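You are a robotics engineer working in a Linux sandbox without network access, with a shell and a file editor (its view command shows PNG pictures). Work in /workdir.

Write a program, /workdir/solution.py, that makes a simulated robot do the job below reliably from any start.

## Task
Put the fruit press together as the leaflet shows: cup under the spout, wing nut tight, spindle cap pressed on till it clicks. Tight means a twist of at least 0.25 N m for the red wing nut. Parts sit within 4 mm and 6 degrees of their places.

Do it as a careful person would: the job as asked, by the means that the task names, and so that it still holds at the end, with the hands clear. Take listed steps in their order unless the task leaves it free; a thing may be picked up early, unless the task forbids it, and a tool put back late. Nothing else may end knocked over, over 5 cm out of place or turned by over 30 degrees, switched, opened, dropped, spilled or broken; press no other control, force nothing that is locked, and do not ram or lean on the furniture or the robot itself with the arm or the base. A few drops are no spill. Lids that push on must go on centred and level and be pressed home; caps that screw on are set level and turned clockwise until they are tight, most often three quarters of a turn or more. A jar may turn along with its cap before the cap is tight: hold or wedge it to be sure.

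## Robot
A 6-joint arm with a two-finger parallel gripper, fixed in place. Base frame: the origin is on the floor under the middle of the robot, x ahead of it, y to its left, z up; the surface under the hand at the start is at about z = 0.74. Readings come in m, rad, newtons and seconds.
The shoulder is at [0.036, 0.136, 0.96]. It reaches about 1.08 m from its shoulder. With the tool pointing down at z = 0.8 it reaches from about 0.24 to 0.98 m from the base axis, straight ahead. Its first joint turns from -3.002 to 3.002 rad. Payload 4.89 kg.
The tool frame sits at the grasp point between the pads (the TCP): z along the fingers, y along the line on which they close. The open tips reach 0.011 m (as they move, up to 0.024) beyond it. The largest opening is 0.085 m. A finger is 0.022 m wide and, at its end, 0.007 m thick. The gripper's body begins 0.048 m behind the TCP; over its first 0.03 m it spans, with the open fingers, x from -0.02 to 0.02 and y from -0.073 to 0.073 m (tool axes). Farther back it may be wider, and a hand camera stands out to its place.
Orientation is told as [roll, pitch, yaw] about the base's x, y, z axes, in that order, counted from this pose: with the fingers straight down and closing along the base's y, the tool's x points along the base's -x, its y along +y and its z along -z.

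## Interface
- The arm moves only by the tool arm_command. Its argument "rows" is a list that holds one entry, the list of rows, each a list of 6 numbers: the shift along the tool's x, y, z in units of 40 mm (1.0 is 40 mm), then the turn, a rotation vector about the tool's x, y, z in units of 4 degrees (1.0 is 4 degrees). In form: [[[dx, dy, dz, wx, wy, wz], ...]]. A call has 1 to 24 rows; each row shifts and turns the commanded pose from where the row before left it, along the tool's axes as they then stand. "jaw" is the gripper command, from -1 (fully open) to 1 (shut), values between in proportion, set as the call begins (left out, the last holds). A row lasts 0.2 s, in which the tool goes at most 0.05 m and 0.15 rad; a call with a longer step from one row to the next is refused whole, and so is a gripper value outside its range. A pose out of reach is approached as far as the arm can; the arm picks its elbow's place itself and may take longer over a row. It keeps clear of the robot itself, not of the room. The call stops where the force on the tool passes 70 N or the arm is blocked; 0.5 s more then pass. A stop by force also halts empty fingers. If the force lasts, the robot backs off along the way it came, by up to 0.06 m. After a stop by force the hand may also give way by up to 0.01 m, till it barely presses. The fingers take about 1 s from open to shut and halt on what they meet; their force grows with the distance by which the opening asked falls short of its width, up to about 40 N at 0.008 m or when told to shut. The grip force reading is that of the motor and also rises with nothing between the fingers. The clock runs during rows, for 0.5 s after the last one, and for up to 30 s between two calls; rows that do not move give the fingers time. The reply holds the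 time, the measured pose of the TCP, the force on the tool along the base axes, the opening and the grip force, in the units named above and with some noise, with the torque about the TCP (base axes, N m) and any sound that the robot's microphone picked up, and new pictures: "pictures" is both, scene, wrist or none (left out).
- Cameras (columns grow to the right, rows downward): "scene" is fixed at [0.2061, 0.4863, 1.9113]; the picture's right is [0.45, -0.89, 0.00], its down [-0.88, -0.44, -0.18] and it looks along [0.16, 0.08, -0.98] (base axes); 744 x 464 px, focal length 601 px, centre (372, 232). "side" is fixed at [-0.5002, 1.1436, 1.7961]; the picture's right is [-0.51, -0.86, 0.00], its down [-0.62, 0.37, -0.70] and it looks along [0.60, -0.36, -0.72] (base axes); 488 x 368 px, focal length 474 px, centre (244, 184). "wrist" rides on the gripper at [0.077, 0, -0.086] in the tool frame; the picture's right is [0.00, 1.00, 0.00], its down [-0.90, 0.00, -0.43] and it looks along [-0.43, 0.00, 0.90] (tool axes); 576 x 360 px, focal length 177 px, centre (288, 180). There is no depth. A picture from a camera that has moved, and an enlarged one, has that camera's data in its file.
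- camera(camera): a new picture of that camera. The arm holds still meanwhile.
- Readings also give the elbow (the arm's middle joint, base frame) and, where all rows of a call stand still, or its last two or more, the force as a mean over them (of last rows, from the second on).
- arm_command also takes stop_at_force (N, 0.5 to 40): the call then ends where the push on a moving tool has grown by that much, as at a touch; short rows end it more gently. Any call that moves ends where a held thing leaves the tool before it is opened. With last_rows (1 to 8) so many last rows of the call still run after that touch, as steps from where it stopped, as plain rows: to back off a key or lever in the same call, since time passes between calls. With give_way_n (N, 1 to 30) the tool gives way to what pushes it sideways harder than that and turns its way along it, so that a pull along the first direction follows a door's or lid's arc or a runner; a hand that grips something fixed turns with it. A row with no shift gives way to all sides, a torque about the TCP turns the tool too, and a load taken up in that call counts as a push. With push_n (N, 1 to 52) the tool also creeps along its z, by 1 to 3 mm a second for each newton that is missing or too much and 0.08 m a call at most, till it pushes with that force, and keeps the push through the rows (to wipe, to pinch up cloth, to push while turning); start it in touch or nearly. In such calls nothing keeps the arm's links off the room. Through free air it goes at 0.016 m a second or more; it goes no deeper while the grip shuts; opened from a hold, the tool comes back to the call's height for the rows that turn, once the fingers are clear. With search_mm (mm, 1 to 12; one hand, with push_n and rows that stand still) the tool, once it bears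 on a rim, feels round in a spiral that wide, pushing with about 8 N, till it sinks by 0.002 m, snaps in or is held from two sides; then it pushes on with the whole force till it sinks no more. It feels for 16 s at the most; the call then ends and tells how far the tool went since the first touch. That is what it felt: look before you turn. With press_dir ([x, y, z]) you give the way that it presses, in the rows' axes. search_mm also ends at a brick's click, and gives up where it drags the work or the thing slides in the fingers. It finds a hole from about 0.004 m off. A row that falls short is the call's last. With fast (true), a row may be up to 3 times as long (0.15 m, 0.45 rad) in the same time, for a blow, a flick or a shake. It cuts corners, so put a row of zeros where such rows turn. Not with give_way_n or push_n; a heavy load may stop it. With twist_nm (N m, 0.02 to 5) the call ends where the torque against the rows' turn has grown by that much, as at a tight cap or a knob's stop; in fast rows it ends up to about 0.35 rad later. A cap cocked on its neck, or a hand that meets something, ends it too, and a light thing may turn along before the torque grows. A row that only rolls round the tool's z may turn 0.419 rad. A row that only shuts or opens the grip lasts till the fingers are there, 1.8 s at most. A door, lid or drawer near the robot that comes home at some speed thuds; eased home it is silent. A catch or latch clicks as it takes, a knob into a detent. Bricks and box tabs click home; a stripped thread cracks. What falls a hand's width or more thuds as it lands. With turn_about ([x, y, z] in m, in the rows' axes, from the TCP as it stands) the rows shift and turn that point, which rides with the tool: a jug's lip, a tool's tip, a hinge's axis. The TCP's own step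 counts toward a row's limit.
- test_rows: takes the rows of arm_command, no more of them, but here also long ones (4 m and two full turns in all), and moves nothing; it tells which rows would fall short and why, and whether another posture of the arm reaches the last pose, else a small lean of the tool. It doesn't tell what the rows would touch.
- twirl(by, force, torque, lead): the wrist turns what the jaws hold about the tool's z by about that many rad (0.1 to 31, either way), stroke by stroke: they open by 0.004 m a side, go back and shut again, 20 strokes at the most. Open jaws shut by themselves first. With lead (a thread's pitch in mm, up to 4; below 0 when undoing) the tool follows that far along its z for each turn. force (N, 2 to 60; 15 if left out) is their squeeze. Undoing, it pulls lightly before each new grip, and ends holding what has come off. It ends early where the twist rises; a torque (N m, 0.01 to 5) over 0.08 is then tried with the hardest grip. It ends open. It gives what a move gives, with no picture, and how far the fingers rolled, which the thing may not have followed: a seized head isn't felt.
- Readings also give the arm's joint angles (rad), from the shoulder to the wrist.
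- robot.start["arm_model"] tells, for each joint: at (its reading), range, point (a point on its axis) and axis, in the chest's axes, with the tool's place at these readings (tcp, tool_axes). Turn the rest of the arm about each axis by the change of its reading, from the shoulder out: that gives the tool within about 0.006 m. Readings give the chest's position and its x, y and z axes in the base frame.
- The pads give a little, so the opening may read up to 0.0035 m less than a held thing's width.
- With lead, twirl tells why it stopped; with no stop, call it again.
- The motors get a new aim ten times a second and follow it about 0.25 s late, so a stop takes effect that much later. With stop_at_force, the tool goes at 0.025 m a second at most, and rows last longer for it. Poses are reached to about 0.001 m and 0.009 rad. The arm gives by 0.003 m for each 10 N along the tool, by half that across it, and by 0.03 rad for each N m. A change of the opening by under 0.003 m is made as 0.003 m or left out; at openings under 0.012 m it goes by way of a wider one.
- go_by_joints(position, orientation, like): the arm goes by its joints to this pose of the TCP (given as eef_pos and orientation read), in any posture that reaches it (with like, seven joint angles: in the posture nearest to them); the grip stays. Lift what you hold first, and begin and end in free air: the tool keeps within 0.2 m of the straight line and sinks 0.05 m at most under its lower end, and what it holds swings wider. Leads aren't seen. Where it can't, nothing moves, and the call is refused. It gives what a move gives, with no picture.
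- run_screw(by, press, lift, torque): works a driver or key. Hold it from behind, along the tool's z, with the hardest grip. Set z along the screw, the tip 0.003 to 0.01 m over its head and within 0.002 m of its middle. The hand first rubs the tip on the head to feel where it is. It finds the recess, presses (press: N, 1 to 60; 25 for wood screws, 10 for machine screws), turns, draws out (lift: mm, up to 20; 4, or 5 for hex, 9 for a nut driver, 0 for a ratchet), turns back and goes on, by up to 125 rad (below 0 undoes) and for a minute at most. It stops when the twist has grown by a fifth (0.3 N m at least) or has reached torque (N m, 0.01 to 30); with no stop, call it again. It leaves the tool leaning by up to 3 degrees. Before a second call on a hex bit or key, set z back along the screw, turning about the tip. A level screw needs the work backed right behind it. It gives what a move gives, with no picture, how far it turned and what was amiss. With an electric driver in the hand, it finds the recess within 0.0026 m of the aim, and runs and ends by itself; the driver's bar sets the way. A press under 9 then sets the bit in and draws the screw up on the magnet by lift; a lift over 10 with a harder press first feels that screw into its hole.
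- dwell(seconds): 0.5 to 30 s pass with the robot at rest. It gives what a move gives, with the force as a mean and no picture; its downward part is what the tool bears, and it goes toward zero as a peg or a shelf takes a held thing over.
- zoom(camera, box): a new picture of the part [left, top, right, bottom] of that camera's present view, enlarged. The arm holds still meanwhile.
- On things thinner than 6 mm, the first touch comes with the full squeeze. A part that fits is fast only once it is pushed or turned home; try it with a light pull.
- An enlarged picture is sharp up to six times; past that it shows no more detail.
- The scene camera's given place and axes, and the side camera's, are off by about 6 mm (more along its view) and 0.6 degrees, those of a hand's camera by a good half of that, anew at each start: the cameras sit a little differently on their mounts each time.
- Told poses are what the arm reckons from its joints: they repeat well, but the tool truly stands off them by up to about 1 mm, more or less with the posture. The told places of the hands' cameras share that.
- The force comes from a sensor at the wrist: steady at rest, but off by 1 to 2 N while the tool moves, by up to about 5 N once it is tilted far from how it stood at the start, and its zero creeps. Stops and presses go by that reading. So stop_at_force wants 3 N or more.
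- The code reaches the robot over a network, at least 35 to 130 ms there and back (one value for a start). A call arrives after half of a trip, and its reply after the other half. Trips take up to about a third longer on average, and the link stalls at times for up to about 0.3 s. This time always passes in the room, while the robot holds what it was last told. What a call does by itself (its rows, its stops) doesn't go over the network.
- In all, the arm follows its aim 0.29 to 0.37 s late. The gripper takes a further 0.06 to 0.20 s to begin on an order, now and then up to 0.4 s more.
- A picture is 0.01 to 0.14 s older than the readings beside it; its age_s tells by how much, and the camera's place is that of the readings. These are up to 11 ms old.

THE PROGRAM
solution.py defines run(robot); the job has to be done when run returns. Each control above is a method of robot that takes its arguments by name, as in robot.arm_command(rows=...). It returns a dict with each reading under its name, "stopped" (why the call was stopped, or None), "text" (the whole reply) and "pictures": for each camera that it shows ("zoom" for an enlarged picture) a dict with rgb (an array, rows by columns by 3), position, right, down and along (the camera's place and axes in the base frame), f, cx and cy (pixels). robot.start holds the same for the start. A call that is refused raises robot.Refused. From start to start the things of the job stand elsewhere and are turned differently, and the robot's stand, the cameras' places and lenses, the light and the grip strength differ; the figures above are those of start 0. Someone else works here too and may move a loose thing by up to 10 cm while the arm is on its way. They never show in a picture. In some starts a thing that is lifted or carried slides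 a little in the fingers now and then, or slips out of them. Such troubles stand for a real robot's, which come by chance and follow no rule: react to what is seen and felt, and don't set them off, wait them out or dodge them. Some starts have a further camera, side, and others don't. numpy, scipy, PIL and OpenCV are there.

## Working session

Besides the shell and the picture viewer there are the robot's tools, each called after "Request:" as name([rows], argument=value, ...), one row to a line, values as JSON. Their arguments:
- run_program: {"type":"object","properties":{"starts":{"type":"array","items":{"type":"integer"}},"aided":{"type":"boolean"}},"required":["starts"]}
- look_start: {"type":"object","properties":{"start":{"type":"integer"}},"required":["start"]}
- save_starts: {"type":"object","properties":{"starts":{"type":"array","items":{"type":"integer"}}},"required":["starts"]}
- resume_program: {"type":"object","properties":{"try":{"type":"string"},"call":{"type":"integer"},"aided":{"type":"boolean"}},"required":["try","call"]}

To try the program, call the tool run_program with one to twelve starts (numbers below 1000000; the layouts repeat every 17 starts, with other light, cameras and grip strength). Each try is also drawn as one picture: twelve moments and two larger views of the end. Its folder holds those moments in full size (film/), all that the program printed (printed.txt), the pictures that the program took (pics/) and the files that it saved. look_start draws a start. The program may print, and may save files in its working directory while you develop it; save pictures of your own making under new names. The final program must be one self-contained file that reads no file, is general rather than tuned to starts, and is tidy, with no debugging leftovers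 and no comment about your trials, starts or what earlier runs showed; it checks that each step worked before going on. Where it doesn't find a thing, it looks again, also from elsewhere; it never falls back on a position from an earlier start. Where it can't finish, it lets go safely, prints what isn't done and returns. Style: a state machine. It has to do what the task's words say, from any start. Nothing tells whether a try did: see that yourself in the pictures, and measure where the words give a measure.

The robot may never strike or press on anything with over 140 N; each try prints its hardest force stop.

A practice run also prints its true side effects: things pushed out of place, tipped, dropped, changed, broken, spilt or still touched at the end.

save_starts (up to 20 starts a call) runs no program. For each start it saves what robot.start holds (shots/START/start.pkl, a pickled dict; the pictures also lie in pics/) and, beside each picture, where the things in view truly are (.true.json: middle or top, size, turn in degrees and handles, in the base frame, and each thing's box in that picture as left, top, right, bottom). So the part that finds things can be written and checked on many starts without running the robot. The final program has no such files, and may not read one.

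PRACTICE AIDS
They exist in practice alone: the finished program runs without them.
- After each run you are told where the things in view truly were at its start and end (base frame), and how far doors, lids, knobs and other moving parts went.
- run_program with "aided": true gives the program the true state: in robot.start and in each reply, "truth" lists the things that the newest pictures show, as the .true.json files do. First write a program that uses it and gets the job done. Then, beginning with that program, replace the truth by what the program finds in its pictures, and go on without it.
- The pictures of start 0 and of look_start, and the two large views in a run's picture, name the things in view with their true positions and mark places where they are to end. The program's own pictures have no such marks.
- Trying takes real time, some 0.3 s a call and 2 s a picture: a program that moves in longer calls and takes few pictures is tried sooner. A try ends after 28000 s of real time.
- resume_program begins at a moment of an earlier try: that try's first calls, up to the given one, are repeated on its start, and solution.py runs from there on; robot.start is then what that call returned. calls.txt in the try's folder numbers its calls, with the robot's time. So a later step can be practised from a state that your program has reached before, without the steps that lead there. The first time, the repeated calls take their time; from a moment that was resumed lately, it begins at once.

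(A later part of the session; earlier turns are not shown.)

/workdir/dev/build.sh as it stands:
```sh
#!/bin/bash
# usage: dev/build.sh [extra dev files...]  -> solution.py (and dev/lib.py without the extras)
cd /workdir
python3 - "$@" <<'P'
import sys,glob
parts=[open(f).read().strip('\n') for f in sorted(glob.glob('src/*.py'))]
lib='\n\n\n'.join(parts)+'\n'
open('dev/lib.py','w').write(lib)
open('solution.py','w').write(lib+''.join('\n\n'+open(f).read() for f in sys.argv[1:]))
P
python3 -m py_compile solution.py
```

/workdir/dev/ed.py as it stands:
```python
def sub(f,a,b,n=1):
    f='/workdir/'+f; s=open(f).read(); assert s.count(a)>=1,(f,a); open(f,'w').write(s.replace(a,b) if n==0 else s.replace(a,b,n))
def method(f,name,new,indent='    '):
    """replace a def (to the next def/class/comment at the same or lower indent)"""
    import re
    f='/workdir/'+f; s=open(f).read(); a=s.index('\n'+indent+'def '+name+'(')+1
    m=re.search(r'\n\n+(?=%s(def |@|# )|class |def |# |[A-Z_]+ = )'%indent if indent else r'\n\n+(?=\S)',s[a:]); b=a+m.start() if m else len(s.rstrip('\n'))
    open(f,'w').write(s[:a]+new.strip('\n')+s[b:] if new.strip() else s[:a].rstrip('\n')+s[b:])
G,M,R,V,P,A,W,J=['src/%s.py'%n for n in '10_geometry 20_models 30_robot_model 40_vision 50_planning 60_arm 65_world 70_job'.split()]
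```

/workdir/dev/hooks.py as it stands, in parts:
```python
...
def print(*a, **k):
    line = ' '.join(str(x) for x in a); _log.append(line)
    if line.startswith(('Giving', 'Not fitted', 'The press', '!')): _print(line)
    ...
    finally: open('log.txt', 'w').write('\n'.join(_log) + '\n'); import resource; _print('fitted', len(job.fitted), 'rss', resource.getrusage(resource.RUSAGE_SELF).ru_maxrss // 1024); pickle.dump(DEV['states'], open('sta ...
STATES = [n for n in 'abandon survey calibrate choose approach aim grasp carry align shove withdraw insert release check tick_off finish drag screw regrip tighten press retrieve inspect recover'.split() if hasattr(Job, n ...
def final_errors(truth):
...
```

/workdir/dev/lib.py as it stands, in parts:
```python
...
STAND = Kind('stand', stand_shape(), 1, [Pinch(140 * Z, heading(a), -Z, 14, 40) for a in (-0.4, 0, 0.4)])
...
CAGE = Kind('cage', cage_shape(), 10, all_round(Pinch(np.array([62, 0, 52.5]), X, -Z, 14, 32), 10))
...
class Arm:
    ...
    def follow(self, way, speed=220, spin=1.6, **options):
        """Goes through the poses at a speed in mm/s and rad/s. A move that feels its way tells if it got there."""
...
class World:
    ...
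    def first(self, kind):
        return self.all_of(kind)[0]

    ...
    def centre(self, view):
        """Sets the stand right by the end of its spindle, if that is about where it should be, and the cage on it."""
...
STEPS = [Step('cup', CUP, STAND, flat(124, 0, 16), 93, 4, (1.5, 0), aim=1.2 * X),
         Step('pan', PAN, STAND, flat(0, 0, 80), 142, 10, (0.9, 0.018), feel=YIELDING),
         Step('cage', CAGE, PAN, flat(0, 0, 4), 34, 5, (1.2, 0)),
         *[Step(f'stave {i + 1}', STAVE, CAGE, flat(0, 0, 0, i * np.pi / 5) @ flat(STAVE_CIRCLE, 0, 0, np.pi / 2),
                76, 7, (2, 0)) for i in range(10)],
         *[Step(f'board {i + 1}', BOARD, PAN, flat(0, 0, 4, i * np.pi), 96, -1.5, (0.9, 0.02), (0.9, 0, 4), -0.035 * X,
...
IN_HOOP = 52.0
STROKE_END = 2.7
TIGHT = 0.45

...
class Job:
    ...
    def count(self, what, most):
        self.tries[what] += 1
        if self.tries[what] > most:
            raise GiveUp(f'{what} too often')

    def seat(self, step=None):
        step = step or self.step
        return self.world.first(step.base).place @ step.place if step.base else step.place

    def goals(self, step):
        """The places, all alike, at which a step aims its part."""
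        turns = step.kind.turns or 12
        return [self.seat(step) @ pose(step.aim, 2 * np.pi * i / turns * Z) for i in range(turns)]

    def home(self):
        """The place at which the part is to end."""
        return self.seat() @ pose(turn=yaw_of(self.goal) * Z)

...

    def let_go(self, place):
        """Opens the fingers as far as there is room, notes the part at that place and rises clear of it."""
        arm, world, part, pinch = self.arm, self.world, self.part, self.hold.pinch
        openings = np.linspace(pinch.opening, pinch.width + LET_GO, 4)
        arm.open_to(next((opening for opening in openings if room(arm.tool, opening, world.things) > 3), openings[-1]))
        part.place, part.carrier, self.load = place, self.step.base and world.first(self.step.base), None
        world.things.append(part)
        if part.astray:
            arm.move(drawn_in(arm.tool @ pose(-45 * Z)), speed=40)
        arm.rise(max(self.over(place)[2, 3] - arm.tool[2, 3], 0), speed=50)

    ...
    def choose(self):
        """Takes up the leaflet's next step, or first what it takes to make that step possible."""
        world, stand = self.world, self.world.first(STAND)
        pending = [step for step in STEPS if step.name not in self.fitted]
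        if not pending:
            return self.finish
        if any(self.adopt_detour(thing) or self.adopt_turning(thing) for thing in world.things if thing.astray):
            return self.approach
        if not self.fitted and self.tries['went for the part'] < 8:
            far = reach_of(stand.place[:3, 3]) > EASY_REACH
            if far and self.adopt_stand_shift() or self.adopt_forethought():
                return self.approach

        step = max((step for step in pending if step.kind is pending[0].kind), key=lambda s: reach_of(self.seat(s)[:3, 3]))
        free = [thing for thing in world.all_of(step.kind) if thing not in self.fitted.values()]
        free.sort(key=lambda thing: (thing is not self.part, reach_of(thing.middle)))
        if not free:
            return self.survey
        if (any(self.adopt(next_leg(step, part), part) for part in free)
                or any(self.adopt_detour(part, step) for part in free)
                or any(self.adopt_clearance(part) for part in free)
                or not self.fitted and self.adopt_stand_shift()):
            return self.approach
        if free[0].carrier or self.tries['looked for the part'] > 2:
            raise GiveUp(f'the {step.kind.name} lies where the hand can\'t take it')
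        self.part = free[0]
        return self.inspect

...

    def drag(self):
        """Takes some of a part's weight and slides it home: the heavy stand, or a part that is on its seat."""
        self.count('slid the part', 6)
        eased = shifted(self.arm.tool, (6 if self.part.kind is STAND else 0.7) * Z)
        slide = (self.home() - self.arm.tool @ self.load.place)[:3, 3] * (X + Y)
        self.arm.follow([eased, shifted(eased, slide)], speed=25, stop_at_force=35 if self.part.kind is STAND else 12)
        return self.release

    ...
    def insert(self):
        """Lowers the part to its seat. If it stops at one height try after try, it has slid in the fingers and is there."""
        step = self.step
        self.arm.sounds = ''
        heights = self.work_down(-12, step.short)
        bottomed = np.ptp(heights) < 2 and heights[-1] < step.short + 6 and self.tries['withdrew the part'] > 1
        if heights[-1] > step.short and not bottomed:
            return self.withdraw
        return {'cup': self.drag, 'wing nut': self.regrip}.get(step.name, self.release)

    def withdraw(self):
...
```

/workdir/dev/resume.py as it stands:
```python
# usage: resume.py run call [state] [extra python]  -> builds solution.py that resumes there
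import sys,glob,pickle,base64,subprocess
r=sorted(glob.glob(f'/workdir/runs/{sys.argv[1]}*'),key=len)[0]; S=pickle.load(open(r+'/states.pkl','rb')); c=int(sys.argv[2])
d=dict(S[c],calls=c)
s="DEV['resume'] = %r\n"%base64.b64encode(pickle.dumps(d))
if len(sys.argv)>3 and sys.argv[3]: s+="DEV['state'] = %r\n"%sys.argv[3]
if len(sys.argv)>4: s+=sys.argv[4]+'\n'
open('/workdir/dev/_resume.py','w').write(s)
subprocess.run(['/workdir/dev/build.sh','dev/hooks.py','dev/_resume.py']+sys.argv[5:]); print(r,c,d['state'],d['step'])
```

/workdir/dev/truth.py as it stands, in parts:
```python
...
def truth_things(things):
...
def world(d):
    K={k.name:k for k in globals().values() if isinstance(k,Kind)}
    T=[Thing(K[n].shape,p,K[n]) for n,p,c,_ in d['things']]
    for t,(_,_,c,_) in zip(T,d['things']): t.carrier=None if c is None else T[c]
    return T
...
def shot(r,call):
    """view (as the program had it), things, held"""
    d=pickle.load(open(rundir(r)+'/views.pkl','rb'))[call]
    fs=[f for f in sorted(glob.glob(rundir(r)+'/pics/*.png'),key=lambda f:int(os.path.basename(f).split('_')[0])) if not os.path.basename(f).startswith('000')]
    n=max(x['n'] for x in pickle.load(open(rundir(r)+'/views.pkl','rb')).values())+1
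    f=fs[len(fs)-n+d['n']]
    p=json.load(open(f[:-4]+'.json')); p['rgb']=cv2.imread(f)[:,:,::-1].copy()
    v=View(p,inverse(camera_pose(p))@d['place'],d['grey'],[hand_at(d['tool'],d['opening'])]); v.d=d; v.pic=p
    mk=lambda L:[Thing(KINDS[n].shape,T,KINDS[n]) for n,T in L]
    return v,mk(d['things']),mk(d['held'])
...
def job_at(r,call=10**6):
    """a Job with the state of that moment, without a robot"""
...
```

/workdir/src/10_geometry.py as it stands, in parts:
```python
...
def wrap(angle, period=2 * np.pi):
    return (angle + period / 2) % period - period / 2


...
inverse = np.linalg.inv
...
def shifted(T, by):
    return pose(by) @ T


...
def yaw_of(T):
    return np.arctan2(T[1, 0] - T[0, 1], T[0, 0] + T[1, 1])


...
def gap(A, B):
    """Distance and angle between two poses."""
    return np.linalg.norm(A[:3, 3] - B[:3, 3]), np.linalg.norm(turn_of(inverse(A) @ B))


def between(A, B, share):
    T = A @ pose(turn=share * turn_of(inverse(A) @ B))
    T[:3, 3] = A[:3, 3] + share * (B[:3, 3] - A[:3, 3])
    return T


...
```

View /workdir/pics/m1.png

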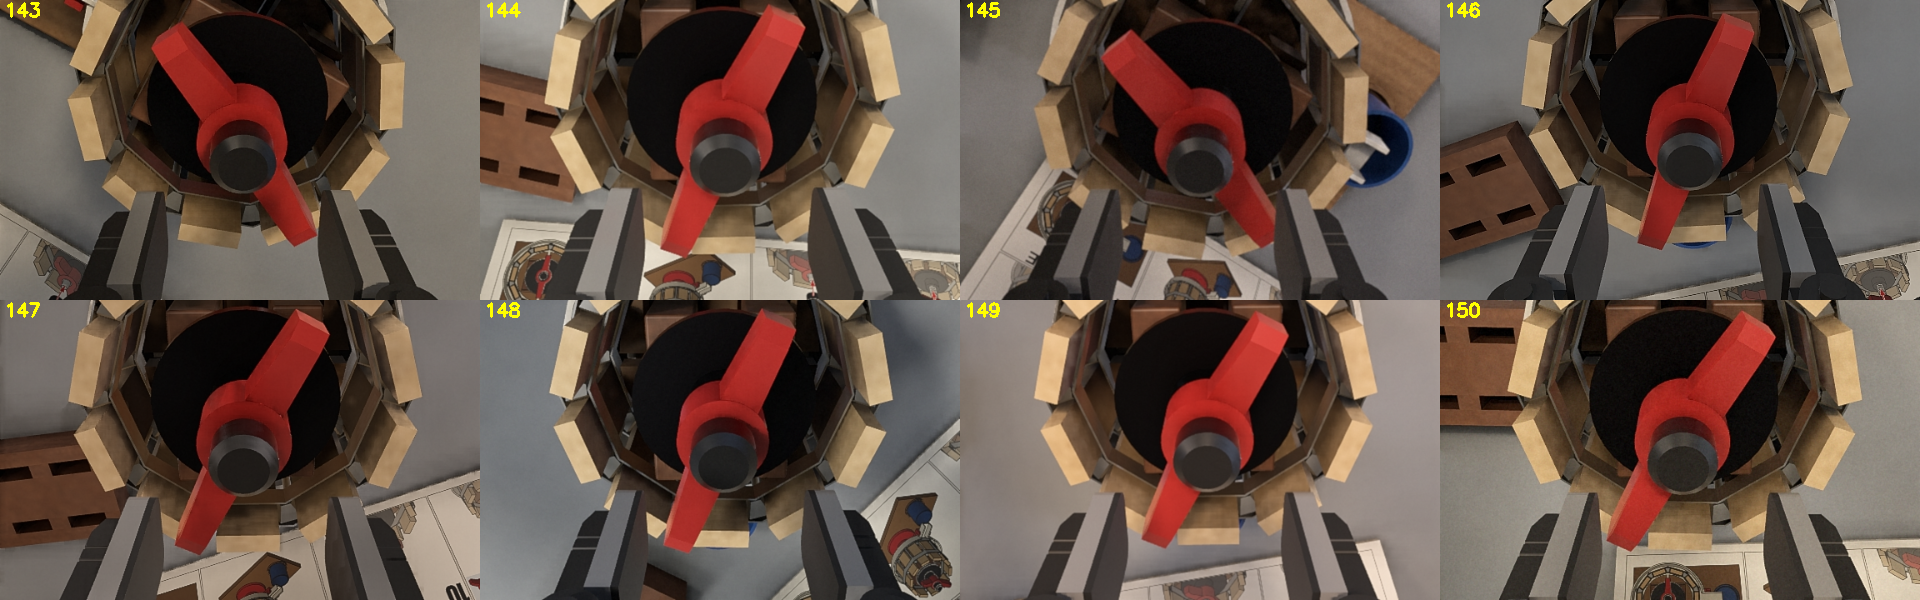

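```bash
cd /workdir/dev; cat > cg.py <<'E'
from truth import *
for r in sorted(sum((glob.glob('/workdir/runs/%s_*'%a) for a in sys.argv[1:]),[])):
    S=pickle.load(open(r+'/views.pkl','rb')); last=None; out=[]
    for c in sorted(S):
        if not S[c]['truth']: continue
        T=dict((k.name,P) for k,P in truth_things(S[c]['truth']))
        if 'stand' in T: st=T['stand']
        if 'cage' not in T or T['cage'][2,3]<800: continue
        L=inverse(st)@T['cage']
        if abs(L[2,3]-84)>2: continue
        v=np.array([L[0,3],L[1,3],np.degrees(wrap(yaw_of(L),np.pi/5))])
        if last is None or np.abs(v-last).max()>0.95: out.append('%s(%.1f %.1f %.0f°)'%(S[c]['name'].replace('stave ','s').replace('board ','b').replace('check','').replace('approach','ap').replace(' ',''),*v)); last=v
    print(r[-8:],' '.join(out))
E
python3 cg.py 024 026 028 034
```

```text
start110 cage(-1.3 -0.2 0°) s2insert(-1.2 -1.6 0°) s4(-1.3 -0.2 0°) s10(-1.2 -1.6 0°) s8insert(-2.7 -0.4 0°) ^bap(-0.5 -0.9 0°)
start111 cage(1.0 -1.5 1°) s3insert(1.0 -1.5 -0°) s4insert(-0.4 -1.5 -0°) s10insert(-1.1 -2.3 1°) s7insert(1.1 -2.9 -0°) s9insert(1.1 -2.9 1°)
start112 cage(-1.6 0.9 0°) s4insert(-0.2 1.2 -1°) s5insert(1.2 1.5 -2°) s2insert(-0.2 1.2 -2°) s6(0.4 2.0 -3°) s7insert(-0.2 1.2 -2°) b1align(0.1 -0.2 -2°) ^bap(1.2 1.5 -3°) b2align(0.7 0.6 -2°)
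start113 cage(-1.4 0.8 -0°) s4insert(-1.4 0.8 -1°) s5insert(-0.9 1.7 -0°) s7insert(-1.4 0.8 -1°) s10insert(-2.3 1.2 -0°) s10(-2.3 1.2 -1°) s8insert(-2.3 1.2 -0°) s8(-2.3 1.2 -1°) s9insert(-0.9 -0.6 -2°) s9(-1.8 -0.1 -1°)
start114 cage(2.0 1.4 0°) s3insert(1.0 1.2 1°) s5(2.2 0.4 0°) s2insert(2.2 0.4 1°) s2(1.2 0.2 1°) s6insert(1.0 1.2 1°) s6(2.2 0.4 1°) s1insert(2.0 1.4 1°) s7(2.0 1.4 0°) s10insert(2.0 1.4 1°) s9insert(1.8 2.4 0°) b1(1.4 -0.8 1°) b2(0.4 -1.0 1°)
start115 cage(-0.4 0.7 0°) s2insert(0.3 1.4 -1°) s7(-0.4 2.2 -2°) ^bap(1.0 -0.7 -2°)
start116 cage(0.3 -1.4 1°) s4insert(-0.4 -0.7 0°) s4insert(-1.9 -0.6 0°) s5(-1.9 -0.6 -1°) s9insert(-2.6 0.1 0°) s6(-2.6 0.1 -1°) s8insert(-2.6 0.1 0°) b1align(-2.6 0.1 1°) b1(-1.1 0.0 0°) b2align(-1.1 0.0 1°) block1(-1.1 0.0 0°) wingnutaim(-1.1 0.0 1°) wingnut(-1.1 0.0 0°)
start117 cage(-2.0 -0.2 1°) s3(-2.3 -1.1 1°) s2insert(-0.7 0.5 -0°) s1insert(-1.0 -0.4 -0°) s8(-1.3 -1.4 -0°) s10(-2.3 -1.1 -0°) b1(-1.3 -1.4 -0°) ^bap(-0.4 1.5 1°)
start118 cage(2.2 -0.3 -0°) s4(1.8 1.0 -0°) s1(2.6 0.5 1°) s10insert(1.8 1.0 -0°) s6(2.6 0.5 1°) s7(1.8 1.0 -0°)
start119 cage(-0.4 0.0 0°) s10(-0.4 1.4 1°) s7insert(-0.4 1.4 0°) wingnutaim(-0.4 1.4 1°)
start120 
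start121 cage(0.3 0.7 0°) s3insert(0.3 -0.7 0°) s5insert(0.3 0.7 0°) s9(0.3 2.1 0°) s8insert(0.3 2.1 1°) b2align(0.3 2.1 0°) block2(1.7 2.1 0°)
start122 cage(-0.3 0.6 -0°) s4insert(-1.3 0.5 -0°) s5insert(-1.4 1.5 -0°) s6insert(-1.3 0.5 -1°) s6(-2.3 0.4 -1°) s1(-1.3 0.5 -1°) s7insert(-2.3 0.4 -0°) s9insert(-1.3 0.5 -0°) s9(-1.3 0.5 -1°) ^bap(0.7 0.7 -1°) b2align(-0.3 0.6 -1°) block1align(0.6 1.7 -1°)
start123 cage(-1.1 0.8 0°) wingnutaim(-1.1 0.8 -1°)
start124 cage(1.0 0.1 0°) s4insert(1.5 -0.8 -1°) s7(1.2 -2.2 -1°) s1(2.1 -1.6 0°) b1align(2.1 -1.6 -1°) ^bap(2.9 -1.0 0°) b2insert(1.5 -0.8 0°)
start125 cage(-0.2 -1.0 -0°) s8insert(-0.4 0.4 -0°) block2(-0.2 -1.0 -0°)
start126 
start135 cage(0.4 0.6 -0°) s3insert(0.4 0.6 1°) s6(1.8 1.0 1°) b2insert(0.4 0.6 1°)
start137 
start138 cage(1.0 0.0 0°) s10(-0.4 0.0 0°) s6insert(1.0 0.0 0°) s7insert(-0.4 1.4 -1°) s7(1.0 1.4 0°) s9(0.3 0.7 -1°) b1insert(1.7 0.7 -1°)
start139 cage(-0.4 -0.6 1°) s3(-0.3 -1.6 1°) s2insert(0.7 -1.5 1°) s2(-0.3 -1.6 2°) s6insert(-0.3 -1.6 1°) s1insert(-0.3 -1.6 2°) s7insert(-0.3 -1.6 1°) s10(0.7 -1.5 1°) s8insert(-0.3 -1.6 1°) s9(-1.3 -1.8 1°) b1insert(0.6 -0.5 1°) b2insert(-0.6 0.3 1°) block2(-0.4 -0.6 1°)
start140 cage(2.4 1.4 -1°) s2insert(1.7 0.7 0°) s1(1.6 -0.7 0°) s6(1.0 0.0 -1°) s10(0.3 0.7 0°) s7insert(-0.4 0.1 -1°) s8insert(-1.9 0.1 -1°) b1insert(0.2 -0.7 -1°) b2insert(-1.2 -0.6 -1°)
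start141 cage(1.0 0.1 0°) s5insert(2.3 -0.2 0°) s3insert(1.0 0.1 -1°) s3(1.8 0.6 0°) s6insert(1.8 0.6 -1°) s6(1.5 -0.8 -1°) s2(1.5 -0.8 0°) s7insert(1.0 0.1 -1°) s10(-0.4 0.3 -2°)
start142 cage(0.8 -1.5 1°)
start126 cage(1.0 1.4 -0°) s5insert(-0.4 1.5 -0°) s10insert(-0.4 1.5 1°) s6insert(-0.4 1.5 -0°) b1insert(1.0 1.4 -0°) b2insert(-0.4 1.5 -0°)
start127 cage(0.1 -0.1 0°) s3insert(0.1 -0.1 -1°) s2insert(0.9 -0.8 0°) s4(0.1 -0.1 -1°) s7insert(-1.3 -0.2 -1°) b1insert(0.1 -0.1 -1°) ^bap(0.8 0.7 0°) ^b(0.8 0.7 -1°) b2insert(-0.6 0.5 0°) block2(0.1 -0.1 -1°)
start128 cage(1.6 -0.7 -0°) s3insert(1.6 -0.7 -1°) s3(0.2 -0.8 -1°) s2(1.6 -0.7 -1°) s5(1.6 -0.7 -2°) s6(1.7 -2.1 -2°) b1insert(1.6 -0.7 -2°)
start129 cage(0.4 -1.6 1°) s4(0.1 -0.2 1°) s5insert(0.1 -0.2 2°) b1(0.7 0.6 1°) ^bap(0.7 0.6 2°) b2align(-0.2 1.2 1°) b2insert(-1.3 -0.5 1°)
start130 cage(0.9 0.8 -0°) s7insert(1.3 1.7 1°) s7(0.4 2.1 -0°) b1align(0.4 2.1 1°) b1insert(0.9 0.8 1°) b2align(0.9 0.8 -0°)
start131 cage(1.0 1.2 0°) s4insert(0.0 1.0 0°) s5(0.0 1.0 1°) s6(0.0 1.0 0°) s1insert(0.0 1.0 1°) s1(-0.2 2.0 1°) s7(0.8 2.2 0°) s10(0.8 2.2 1°) s8insert(0.8 2.2 0°) s9(1.8 2.4 0°) b1insert(2.0 1.4 0°) ^bap(2.2 0.4 0°) b2insert(1.2 0.2 0°)
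start137 cage(-2.4 -1.7 0°) s3insert(-1.1 -3.3 0°) s3carry(0.7 -5.6 0°) s3insert(-1.1 -3.3 0°) s3insert(4.3 -5.3 1°) s3carry(-0.7 -5.4 0°) s3insert(-1.1 -3.3 0°) s3carry(-0.5 -4.0 -2°) s3insert(-1.1 -3.3 0°) s3carry(-1.1 -3.3 -2°) s3insert(-1.8 -2.5 0°) s3carry(-0.5 -4.0 -2°) s3insert(-1.1 -3.3 0°)
start139 cage(-0.1 -2.1 -0°) s4insert(-1.2 -1.3 -0°) s5insert(-1.2 -1.3 -1°) s2(-1.0 -2.3 -1°) s1insert(-1.0 -2.3 -0°) s7insert(-1.0 -2.3 -1°) s7(-2.0 -2.4 -0°) s8insert(-1.9 -3.4 -0°) s8(-2.0 -2.4 -0°) b1insert(-1.2 -1.3 -1°) ~bap(-0.3 -0.2 -0°) b2align(-0.2 -1.1 -0°) b2insert(-1.3 -0.3 -0°)
```

View /workdir/start0/pics/000_scene.png

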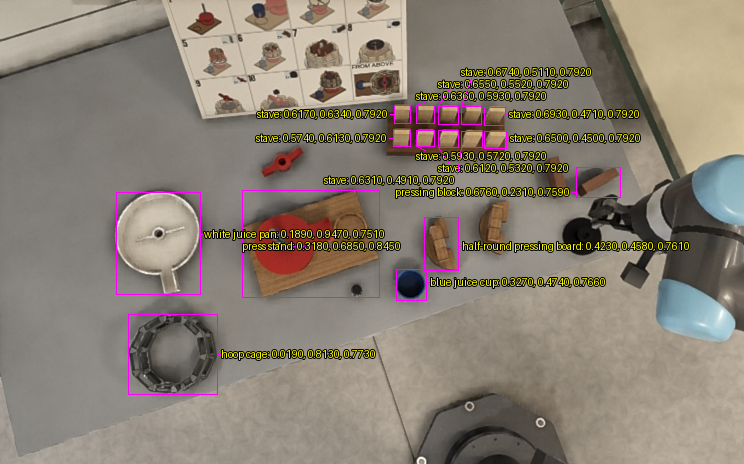

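View /workdir/runs/041_start146/film.png

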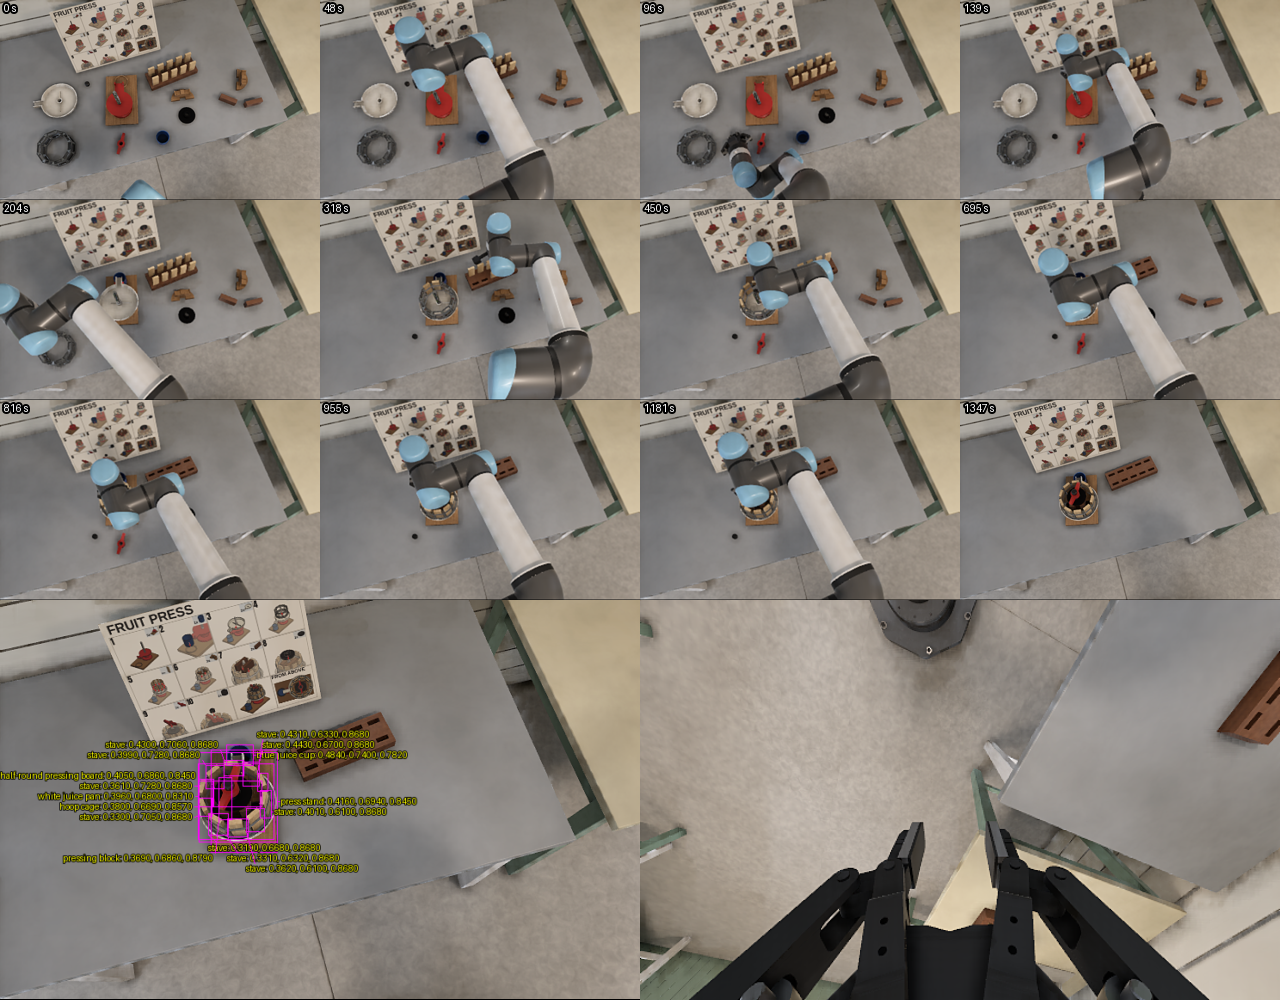

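```bash
cd /workdir; python3 -c "
import json
d=json.load(open('shots/0/pics/000_scene.true.json')); print(d.keys())
for k in d:
    if k!='things': print(k, json.dumps(d[k])[:1500])
for t in d['things'][:5]: print(t)
"
```

```text
dict_keys(['time_s', 'things'])
time_s 0.0
{'name': 'press stand', 'centre': [0.318, 0.685, 0.845], 'size': [0.144, 0.236, 0.211], 'yaw': 45.0, 'tilt': 0, 'foot_top_z': [0.74, 0.951], 'box': [242, 190, 379, 297]}
{'name': 'blue juice cup', 'centre': [0.327, 0.474, 0.766], 'size': [0.055, 0.055, 0.052], 'yaw': -43.0, 'tilt': 0, 'foot_top_z': [0.74, 0.792], 'box': [396, 269, 426, 300]}
{'name': 'white juice pan', 'centre': [0.189, 0.947, 0.751], 'size': [0.162, 0.199, 0.022], 'yaw': -48.0, 'tilt': 0, 'foot_top_z': [0.74, 0.762], 'box': [116, 192, 200, 294]}
{'name': 'hoop cage', 'centre': [0.019, 0.813, 0.773], 'size': [0.145, 0.138, 0.066], 'yaw': 111.0, 'tilt': 0, 'foot_top_z': [0.74, 0.806], 'box': [128, 314, 217, 394]}
{'name': 'stave', 'centre': [0.574, 0.613, 0.792], 'size': [0.028, 0.009, 0.088], 'yaw': -65.0, 'tilt': 0, 'foot_top_z': [0.748, 0.836], 'box': [393, 129, 410, 146]}
```

```bash
cd /workdir/dev; cat > cg2.py <<'E'
from truth import *
A=[]
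for r in sorted(sum((glob.glob('/workdir/runs/%s_*'%a) for a in sys.argv[1:]),[])):
    S=pickle.load(open(r+'/views.pkl','rb')); E=[]; B=[]; first=None
    for c in sorted(S):
        if not S[c]['truth']: continue
        T=dict((k.name,P) for k,P in truth_things(S[c]['truth'])); M=dict(S[c]['things'])
        if 'stand' in T: st=T['stand']
        n=S[c]['name']
        if 'cage' not in T or 'cage' not in M or T['cage'][2,3]<800: continue
        v=lambda L:np.array([L[0,3],L[1,3],np.degrees(wrap(yaw_of(L),np.pi/5))])
        t,m=v(inverse(st)@T['cage']),v(inverse(M['stand'])@M['cage'])
        if n=='cage check': first=m,t
        if n.startswith('stave') and 'align' in n: E.append(m-t)
        if n.split()[0] in('board','block','plate') and 'carry' in n: B.append(m-t)
    if len(E)>=10 and first: print(r[-8:],'cage check est',first[0].round(1),'true',first[1].round(1),'| staves err',np.mean(E,0).round(1),'sd',np.std(E,0).round(1),'| later',np.mean(B,0).round(1) if B else ''); A.append(np.mean(E,0))
print(np.mean(A,0),np.std(A,0))
E
python3 cg2.py 024 026 028 034
```

```text
start110 cage check est [-0.2 -0.6  0.1] true [-1.3 -0.2  0. ] | staves err [0.6 0.7 0.1] sd [0.6 0.5 0.2] | later [1.4 0.1 0.2]
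start111 cage check est [ 0.2 -1.9  0.1] true [ 1.  -1.5  1. ] | staves err [-0.5  0.2 -0.7] sd [0.5 0.4 0.4] | later [ 0.1  0.6 -1. ]
start112 cage check est [ 0.8  0.7 -0.4] true [-1.6  0.9  0. ] | staves err [ 0.8 -0.9  0.8] sd [0.7 0.4 0.7] | later [ 0.2  0.  -0.5]
start113 cage check est [-1.   1.3 -0.3] true [-1.4  0.8 -0. ] | staves err [ 0.4 -0.7  0.3] sd [0.3 0.6 0.5] | later [ 1.1 -0.1  0.2]
start114 cage check est [-0.4  2.1  0.5] true [2.  1.4 0. ] | staves err [-1.3  1.1  0.2] sd [0.6 0.6 0.4] | later [-0.7  0.5  0.3]
start115 cage check est [-0.6 -0.6 -0.3] true [-0.4  0.7  0. ] | staves err [ 0.4 -0.6 -0.3] sd [0.4 0.5 0.3] | later [ 0.5 -0.  -0.4]
start116 cage check est [-0.3 -1.3  0.6] true [ 0.3 -1.4  1. ] | staves err [ 0.4  0.9 -0.5] sd [0.5 0.5 0.3] | later [-0.3  0.5 -1. ]
start117 cage check est [ 0.  -2.2  0.2] true [-2.  -0.2  1. ] | staves err [ 1.9 -1.2 -0.4] sd [0.4 0.5 0.2] | later [ 1.4 -1.  -0.5]
start118 cage check est [ 0.8  0.8 -0.3] true [ 2.2 -0.3 -0. ] | staves err [-0.5  1.  -0.3] sd [0.6 0.5 0.4] | later [-0.6  0.8 -0.1]
start119 cage check est [-0.9 -0.4  0.4] true [-0.4  0.   0. ] | staves err [-0.1  0.2  0. ] sd [0.3 0.3 0.3] | later [-0.3 -0.3  0.2]
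start121 cage check est [-1.2  0.1  0.2] true [0.3 0.7 0. ] | staves err [-1.3  0.7  0.1] sd [0.5 0.5 0.1] | later [-0.9 -0.1  0.2]
start122 cage check est [-2.5  0.1 -0. ] true [-0.3  0.6 -0. ] | staves err [-1.2 -0.2 -0.3] sd [0.6 0.5 0.3] | later [-0.3  0.  -0.1]
start123 cage check est [-0.7 -0.  -0.2] true [-1.1  0.8  0. ] | staves err [0.6 0.2 0. ] sd [0.5 0.4 0.1] | later [ 0.7  0.1 -0.2]
start124 cage check est [ 1.8  1.2 -0.7] true [1.  0.1 0. ] | staves err [ 0.1  0.9 -0.3] sd [0.4 0.3 0.3] | later 
start125 cage check est [-0.7 -0.4 -0. ] true [-0.2 -1.  -0. ] | staves err [ 0.7  0.9 -0.4] sd [0.3 0.3 0.2] | later [ 0.2  0.7 -0.6]
start135 cage check est [-0.5  1.9  0.3] true [ 0.4  0.6 -0. ] | staves err [-0.6  0.7 -0.3] sd [0.3 0.2 0.3] | later [-0.3  0.5 -0.3]
start138 cage check est [ 0.3 -0.1 -0.1] true [1. 0. 0.] | staves err [-0.3  0.3  0. ] sd [0.5 0.4 0.3] | later 
start139 cage check est [ 0.1 -1.1  1. ] true [-0.4 -0.6  1. ] | staves err [-0.3 -0.2  0.2] sd [0.7 0.6 0.3] | later [-1.1 -2.1  0.3]
start140 cage check est [-0.7 -1.1 -0.1] true [ 2.4  1.4 -1. ] | staves err [-2.3 -1.9  1.1] sd [0.4 0.5 0.4] | later [ 1.2 -0.5  1.4]
start142 cage check est [-0.9 -1.2  0.6] true [ 0.8 -1.5  1. ] | staves err [-0.6  0.8 -0. ] sd [0.2 0.2 0.1] | later 
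start126 cage check est [-0.3  0.6 -0.1] true [ 1.   1.4 -0. ] | staves err [-0.6 -0.2 -0.3] sd [0.5 0.5 0.3] | later [-0.7 -0.3 -0.5]
start127 cage check est [ 1.3 -0.9 -0.4] true [ 0.1 -0.1  0. ] | staves err [0.9 0.6 0. ] sd [0.4 0.6 0.3] | later [1.  0.4 0.2]
start128 cage check est [ 0.9 -0.4 -0.7] true [ 1.6 -0.7 -0. ] | staves err [-0.7 -0.  -0.3] sd [0.4 0.4 0.3] | later [-0.7  0.1 -0.2]
start129 cage check est [-0.3  0.5  0.4] true [ 0.4 -1.6  1. ] | staves err [-0.   1.4 -0.7] sd [0.4 0.5 0.3] | later [-0.   0.6 -0.8]
start130 cage check est [0.3 0.2 0.2] true [ 0.9  0.8 -0. ] | staves err [ 0.3 -1.6  0.4] sd [0.5 0.3 0.2] | later [ 1.1 -1.   0.8]
start131 cage check est [-1.1  1.6  0.2] true [1.  1.2 0. ] | staves err [-1.1  0.6  0.2] sd [0.3 0.4 0.4] | later [-0.7 -0.   0.3]
start139 cage check est [-1.1 -0.3 -0.2] true [-0.1 -2.1 -0. ] | staves err [-0.1  0.9 -0.4] sd [0.4 0.5 0.3] | later [ 1.2  0.8 -0.5]
[-0.17  0.17 -0.07] [0.85 0.83 0.4 ]
```

```bash
cd /workdir/dev; cat > cg3.py <<'E'
from truth import *
A=[]
for r in sorted(sum((glob.glob('/workdir/runs/%s_*'%a) for a in sys.argv[1:]),[])):
    S=pickle.load(open(r+'/views.pkl','rb')); E=[]; E0=[]; n_=0
    for c in sorted(S):
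        if not S[c]['truth']: continue
        T=dict((k.name,P) for k,P in truth_things(S[c]['truth']))
        if 'stand' in T: st=T['stand']
        n=S[c]['name']
        if not (n.startswith('stave') and 'carry' in n) or 'cage' not in T: continue
        view,_,held=shot(r,c); view.screens+=held; j=job_at(r,c-1); w=j.world
        v=lambda L:np.array([L[0,3],L[1,3],np.degrees(wrap(yaw_of(L),np.pi/5))])
        t=v(inverse(st)@T['cage']); n_+=1
        if w.centre(view): E.append(v(inverse(w.first(STAND).place)@w.first(CAGE).place)-t)
    if len(E)>=3: print(r[-8:],len(E),n_,'err',np.mean(E,0).round(1),'sd',np.std(E,0).round(1),flush=True); A.append(np.mean(E,0))
print(np.mean(A,0),np.std(A,0))
E
time python3 cg3.py 024 028 034
```

```text
start113 3 10 err [ 1.  -0.1  0.2] sd [0.2 0.4 0.5]
start137 5 18 err [-1.3  4.7 -0. ] sd [0.9 0.5 0.7]
[-0.17  2.31  0.1 ] [1.18 2.38 0.1 ]
real	0m20.591s
user	0m22.295s
sys	0m0.373s
```

```bash
cd /workdir/dev; cat > _e.py <<'E'
from ed import *
sub(J,"""        return {'cup': self.drag, 'wing nut': self.regrip}.get(step.name, self.release)
""","""        if step.base is CAGE:
            return self.square
        return {'cup': self.drag, 'wing nut': self.regrip}.get(step.name, self.release)

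    def square(self):
        \"\"\"A stave nudges the loose cage as it goes in. So it draws its slot toward where that belongs on the pan.\"\"\"
        cage = self.world.first(CAGE)
        seats = self.goals(next(step for step in STEPS if step.kind is CAGE))
        meant = min(seats, key=lambda seat: gap(seat, cage.place)[1]) @ self.step.place
        self.slide(between(self.seat(), meant, min(1, SQUARING / (gap(self.seat(), meant)[0] + 1e-6))))
        return self.release
""")
method(J,'drag','''
    def drag(self):
        """Slides a part home: the stand, which is too heavy to carry, or a part that is on its seat."""
        self.count('slid the part', 6)
        self.slide(self.home())
        return self.release
''')
sub(J,"""    def let_go(self, place):""","""    def slide(self, place):
        \"\"\"Takes some of the held part's weight and slides it over what bears it to that place.\"\"\"
        ease, force = (6, 35) if self.part.kind is STAND else (0.7, 12)
        eased = shifted(self.arm.tool, ease * Z)
        way = (place - self.arm.tool @ self.load.place)[:3, 3] * (X + Y)
        self.arm.follow([eased, shifted(eased, way)], speed=25, stop_at_force=force)

    def let_go(self, place):""")
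sub(J,"""STROKE_END = 2.7
""","""SQUARING = 2.0
STROKE_END = 2.7
""")
E
python3 _e.py; sed -i "s/align shove withdraw/align shove square withdraw/" hooks.py; cd ..; grep -n "^stave . CHOOSE" runs/034_start128/log.txt | head -2 | cut -c1-80; grep -n "^stave . CHOOSE" runs/024_start112/log.txt | head -2 | cut -c1-80
```

```text
64:stave 3 CHOOSE #83-83 cpu0.1 pitch -0 tip [ 0.  0. 70.] roll 1.4/-0.4
81:stave 4 CHOOSE #103-103 cpu0.0 pitch -0 tip [ 0.  0. 70.] roll 1.3/1.4
75:stave 4 CHOOSE #100-100 cpu0.1 pitch -0 tip [ 0.  0. 70.] roll 1.3/-0.0
92:stave 3 CHOOSE #120-120 cpu0.1 pitch -0 tip [ 0.  0. 70.] roll 1.3/1.4
```

```bash
cd /workdir; python3 dev/resume.py 024_start112 100 '' "DEV['stop']=lambda j,n: n=='choose' and j.step.kind is PLATE"
```

```text
/workdir/runs/024_start112 100 tick_off cage
```

Request:
resume_program(try="024_start112", call=100, aided=true)

```text
start 112: the program ran to its end; ended at 870 s after 351 calls; force stops 0; side effects: none; picture: runs/042_start112/film.png
truly, at the start (base frame, m): press stand middle [0.416, 0.694, 0.845], turned 123.0 degrees; blue juice cup middle [0.352, 0.443, 0.766], turned 99.0 degrees; white juice pan middle [0.258, 0.949, 0.751], turned -141.0 degrees; hoop cage middle [0.093, 0.803, 0.773], turned -145.0 degrees; stave middle [0.555, 0.596, 0.792], turned -37.0 degrees; stave middle [0.591, 0.569, 0.792], turned -37.0 degrees; stave middle [0.627, 0.542, 0.792], turned -37.0 degrees; stave middle [0.663, 0.515, 0.792], turned -37.0 degrees; stave middle [0.7, 0.488, 0.792], turned -37.0 degrees; stave middle [0.584, 0.634, 0.792], turned -37.0 degrees; stave middle [0.62, 0.607, 0.792], turned -37.0 degrees; stave middle [0.656, 0.581, 0.792], turned -37.0 degrees; stave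 middle [0.692, 0.554, 0.792], turned -37.0 degrees; stave middle [0.728, 0.527, 0.792], turned -37.0 degrees; half-round pressing board middle [0.574, 0.469, 0.761], turned -51.0 degrees; pressing block middle [0.651, 0.276, 0.759], turned -174.0 degrees
truly, at the end (base frame, m): press stand middle [0.416, 0.694, 0.845], turned 123.0 degrees; blue juice cup middle [0.486, 0.738, 0.782], turned 101.0 degrees; white juice pan middle [0.395, 0.682, 0.831], turned 123.0 degrees; hoop cage middle [0.378, 0.672, 0.857], turned -169.0 degrees; stave middle [0.405, 0.729, 0.868], turned -25.0 degrees; stave middle [0.433, 0.703, 0.868], turned 119.0 degrees; stave middle [0.366, 0.733, 0.868], turned 11.0 degrees; stave middle [0.44, 0.665, 0.868], turned 83.0 degrees; stave middle [0.333, 0.714, 0.868], turned 47.0 degrees; stave middle [0.424, 0.63, 0.868], turned 47.0 degrees; stave middle [0.317, 0.68, 0.868], turned 83.0 degrees; stave middle [0.391, 0.611, 0.868], turned 11.0 degrees; stave middle [0.325, 0.641, 0.868], turned 119.0 degrees; stave middle [0.353, 0.616, 0.868], turned -25.0 degrees; half-round pressing board middle [0.404, 0.687, 0.845], turned -57.0 degrees; pressing block middle [0.368, 0.688, 0.879], turned 122.0 degrees
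fitted 17 rss 146
```

```bash
cd /workdir; grep -B1 "SQUARE" runs/042_start112/log.txt | grep "^   #" | cut -c1-120; grep "^stave.*ALIGN" runs/042_start112/log.txt | cut -c1-200; cd dev; python3 cg.py 042; python3 cg2.py 042
```

```text
   #118 t262.7 stop_at_force=12.00 z178.7 F [1.4, 0.1, 0.5] M [0.06, 0.12, 0.01] w8.7/21N 
   #140 t301.1 stop_at_force=12.00 z179.6 F [-0.1, -0.5, 0.5] M [0.12, 0.03, 0.01] w8.7/22N 
   #161 t339.2 stop_at_force=12.00 z179.6 F [0.9, 0.6, 0.6] M [0.05, 0.12, 0.02] w8.7/22N 
   #183 t377.8 stop_at_force=12.00 z179.3 F [0.3, -0.3, 0.1] M [0.04, -0.01, 0.01] w8.7/22N 
   #205 t417.5 stop_at_force=12.00 z178.7 F [0.5, 0.7, 0.6] M [0.01, 0.06, 0.01] w8.7/21N 
   #226 t454.5 stop_at_force=12.00 z179.3 F [-0.6, 0.8, 0.7] M [-0.02, 0.03, 0.01] w8.7/22N 
   #248 t493.9 stop_at_force=12.00 z179.4 F [1.1, 1.0, 0.0] M [-0.01, 0.13, 0.0] w8.7/22N 
   #269 t531.0 stop_at_force=12.00 z178.6 F [0.5, -0.2, 0.7] M [0.01, 0.09, 0.02] w8.7/22N 
   #292 t573.4 stop_at_force=12.00 z179.1 F [0.9, 0.8, 0.2] M [0.06, 0.04, 0.02] w8.7/22N 
   #314 t613.1 stop_at_force=12.00 z179.9 F [-0.8, -0.1, 0.1] M [0.1, -0.04, 0.0] w8.7/22N 
stave 4 ALIGN #112-114 cpu0.3 cage:0.26 slide[0.7 -0.0 -1.2 | -0.0 0.4 0.0] Tstand(-1.6 -1.1 0.0 -1 t0) Tcage(0.5 0.0 0.0 -1 t0) Tstave(0.1 -1.6 1.2 -0 t0)
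stave 3 ALIGN #134-136 cpu0.5 cage:0.37 dcage[-0.4 -0.5 -0.0 | -0.2 0.1 -0.4] slide[0.1 0.0 -0.6 | -0.0 0.4 0.0] Tstand(-1.6 -1.1 0.0 -1 t0) Tcage(-1.2 -0.1 0.0 -1 t0) Tstave(-0.2 -1.9 0.8 0 t1)
stave 5 ALIGN #155-157 cpu0.5 cage:0.22 slide[-0.1 0.0 0.0 | 0.0 0.2 0.0] Tstand(-1.6 -1.1 0.0 -1 t0) Tcage(-0.2 -0.1 0.0 -1 t0) Tstave(-0.4 -1.7 1.3 0 t0)
stave 2 ALIGN #176-178 cpu0.3 cage:0.47 dcage[0.0 0.4 0.0 | 0.2 0.0 -0.4] slide[0.1 -0.0 0.1 | -0.0 0.4 0.0] Tstand(-1.6 -1.1 0.0 -1 t0) Tcage(0.1 0.2 0.0 -1 t0) Tstave(-0.2 -1.3 0.7 -0 t1)
stave 6 ALIGN #198-200 cpu0.4 cage:0.19 slide[0.1 -0.0 -0.8 | -0.0 0.1 0.0] Tstand(-1.6 -1.1 0.0 -1 t0) Tcage(0.1 0.2 0.0 -1 t0) Tstave(-1.6 -1.9 0.5 -0 t0)
stave 1 ALIGN #220-222 cpu0.7 cage:0.43 dcage[0.5 -0.0 0.0 | 0.1 -0.2 -0.4] slide[0.4 -0.0 -0.4 | -0.0 -0.2 0.0] Tstand(-1.6 -1.1 0.0 -1 t0) Tcage(0.5 -0.1 0.0 -2 t0) Tstave(-0.1 -1.2 0.8 -1 t0)
stave 7 ALIGN #241-243 cpu0.5 cage:0.20 slide[0.6 -0.0 -0.2 | -0.0 0.1 0.0] Tstand(-1.6 -1.1 0.0 -1 t0) Tcage(0.5 -0.1 0.0 -1 t0) Tstave(-0.3 -2.1 1.1 -1 t1)
stave 10 ALIGN #263-265 cpu0.3 cage:0.43 dcage[0.7 0.3 0.0 | 0.0 -0.4 -0.5] slide[0.2 -0.0 -0.6 | -0.0 0.2 0.0] Tstand(-1.6 -1.1 0.0 -1 t0) Tcage(1.2 -0.4 0.0 -1 t0) Tstave(0.0 -1.0 0.1 -0 t1)
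stave 8 ALIGN #285-287 cpu0.4 cage:0.37 dcage[1.0 -0.9 0.0 | -0.5 -0.4 -0.0] slide[-0.0 -0.0 -1.0 | -0.0 0.5 0.0] Tstand(-1.6 -1.1 0.0 -1 t0) Tcage(1.4 -1.7 0.0 -1 t0) Tstave(-0.3 -1.7 0.2 -0 t1)
stave 9 ALIGN #307-309 cpu0.4 cage:0.39 dcage[0.4 0.2 -0.0 | 0.1 0.1 -0.1] slide[-1.1 0.0 1.4 | -0.0 -1.2 0.0] Tstand(-1.6 -1.1 0.0 -1 t0) Tcage(1.8 -1.8 0.0 -1 t0) Tstave(2.5 -3.4 -1.5 -0 t1)
start112 s4ap(-1.6 0.9 0°) s4insert(-0.2 1.2 -1°) s3insert(-1.0 1.7 0°) s3(-1.6 0.9 -1°) s5insert(-0.2 1.2 -1°) s5(-1.6 0.9 -1°) s6insert(-0.2 1.2 -2°) s6(-1.6 0.9 -1°) s1(-1.6 0.9 -2°) s7insert(-0.5 2.5 -3°) s7(-1.6 0.9 -2°) s8insert(-0.2 1.2 -2°) s8(-1.6 0.9 -2°) s9insert(-1.9 2.2 -4°) s9(-2.4 1.4 -3°) b1insert(-0.2 1.2 -3°) ^bap(0.4 2.0 -4°) b2(-1.9 2.2 -4°)
nan nan
numpy/_core/fromnumeric.py:3860: RuntimeWarning: Mean of empty slice.
  return _methods._mean(a, axis=axis, dtype=dtype,
numpy/_core/_methods.py:144: RuntimeWarning: invalid value encountered in scalar divide
  ret = ret.dtype.type(ret / rcount)
numpy/_core/_methods.py:222: RuntimeWarning: Degrees of freedom <= 0 for slice
  ret = _var(a, axis=axis, dtype=dtype, out=out, ddof=ddof,
numpy/_core/_methods.py:180: RuntimeWarning: invalid value encountered in divide
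  arrmean = um.true_divide(arrmean, div, out=arrmean,
numpy/_core/_methods.py:214: RuntimeWarning: invalid value encountered in scalar divide
  ret = ret.dtype.type(ret / rcount)
```

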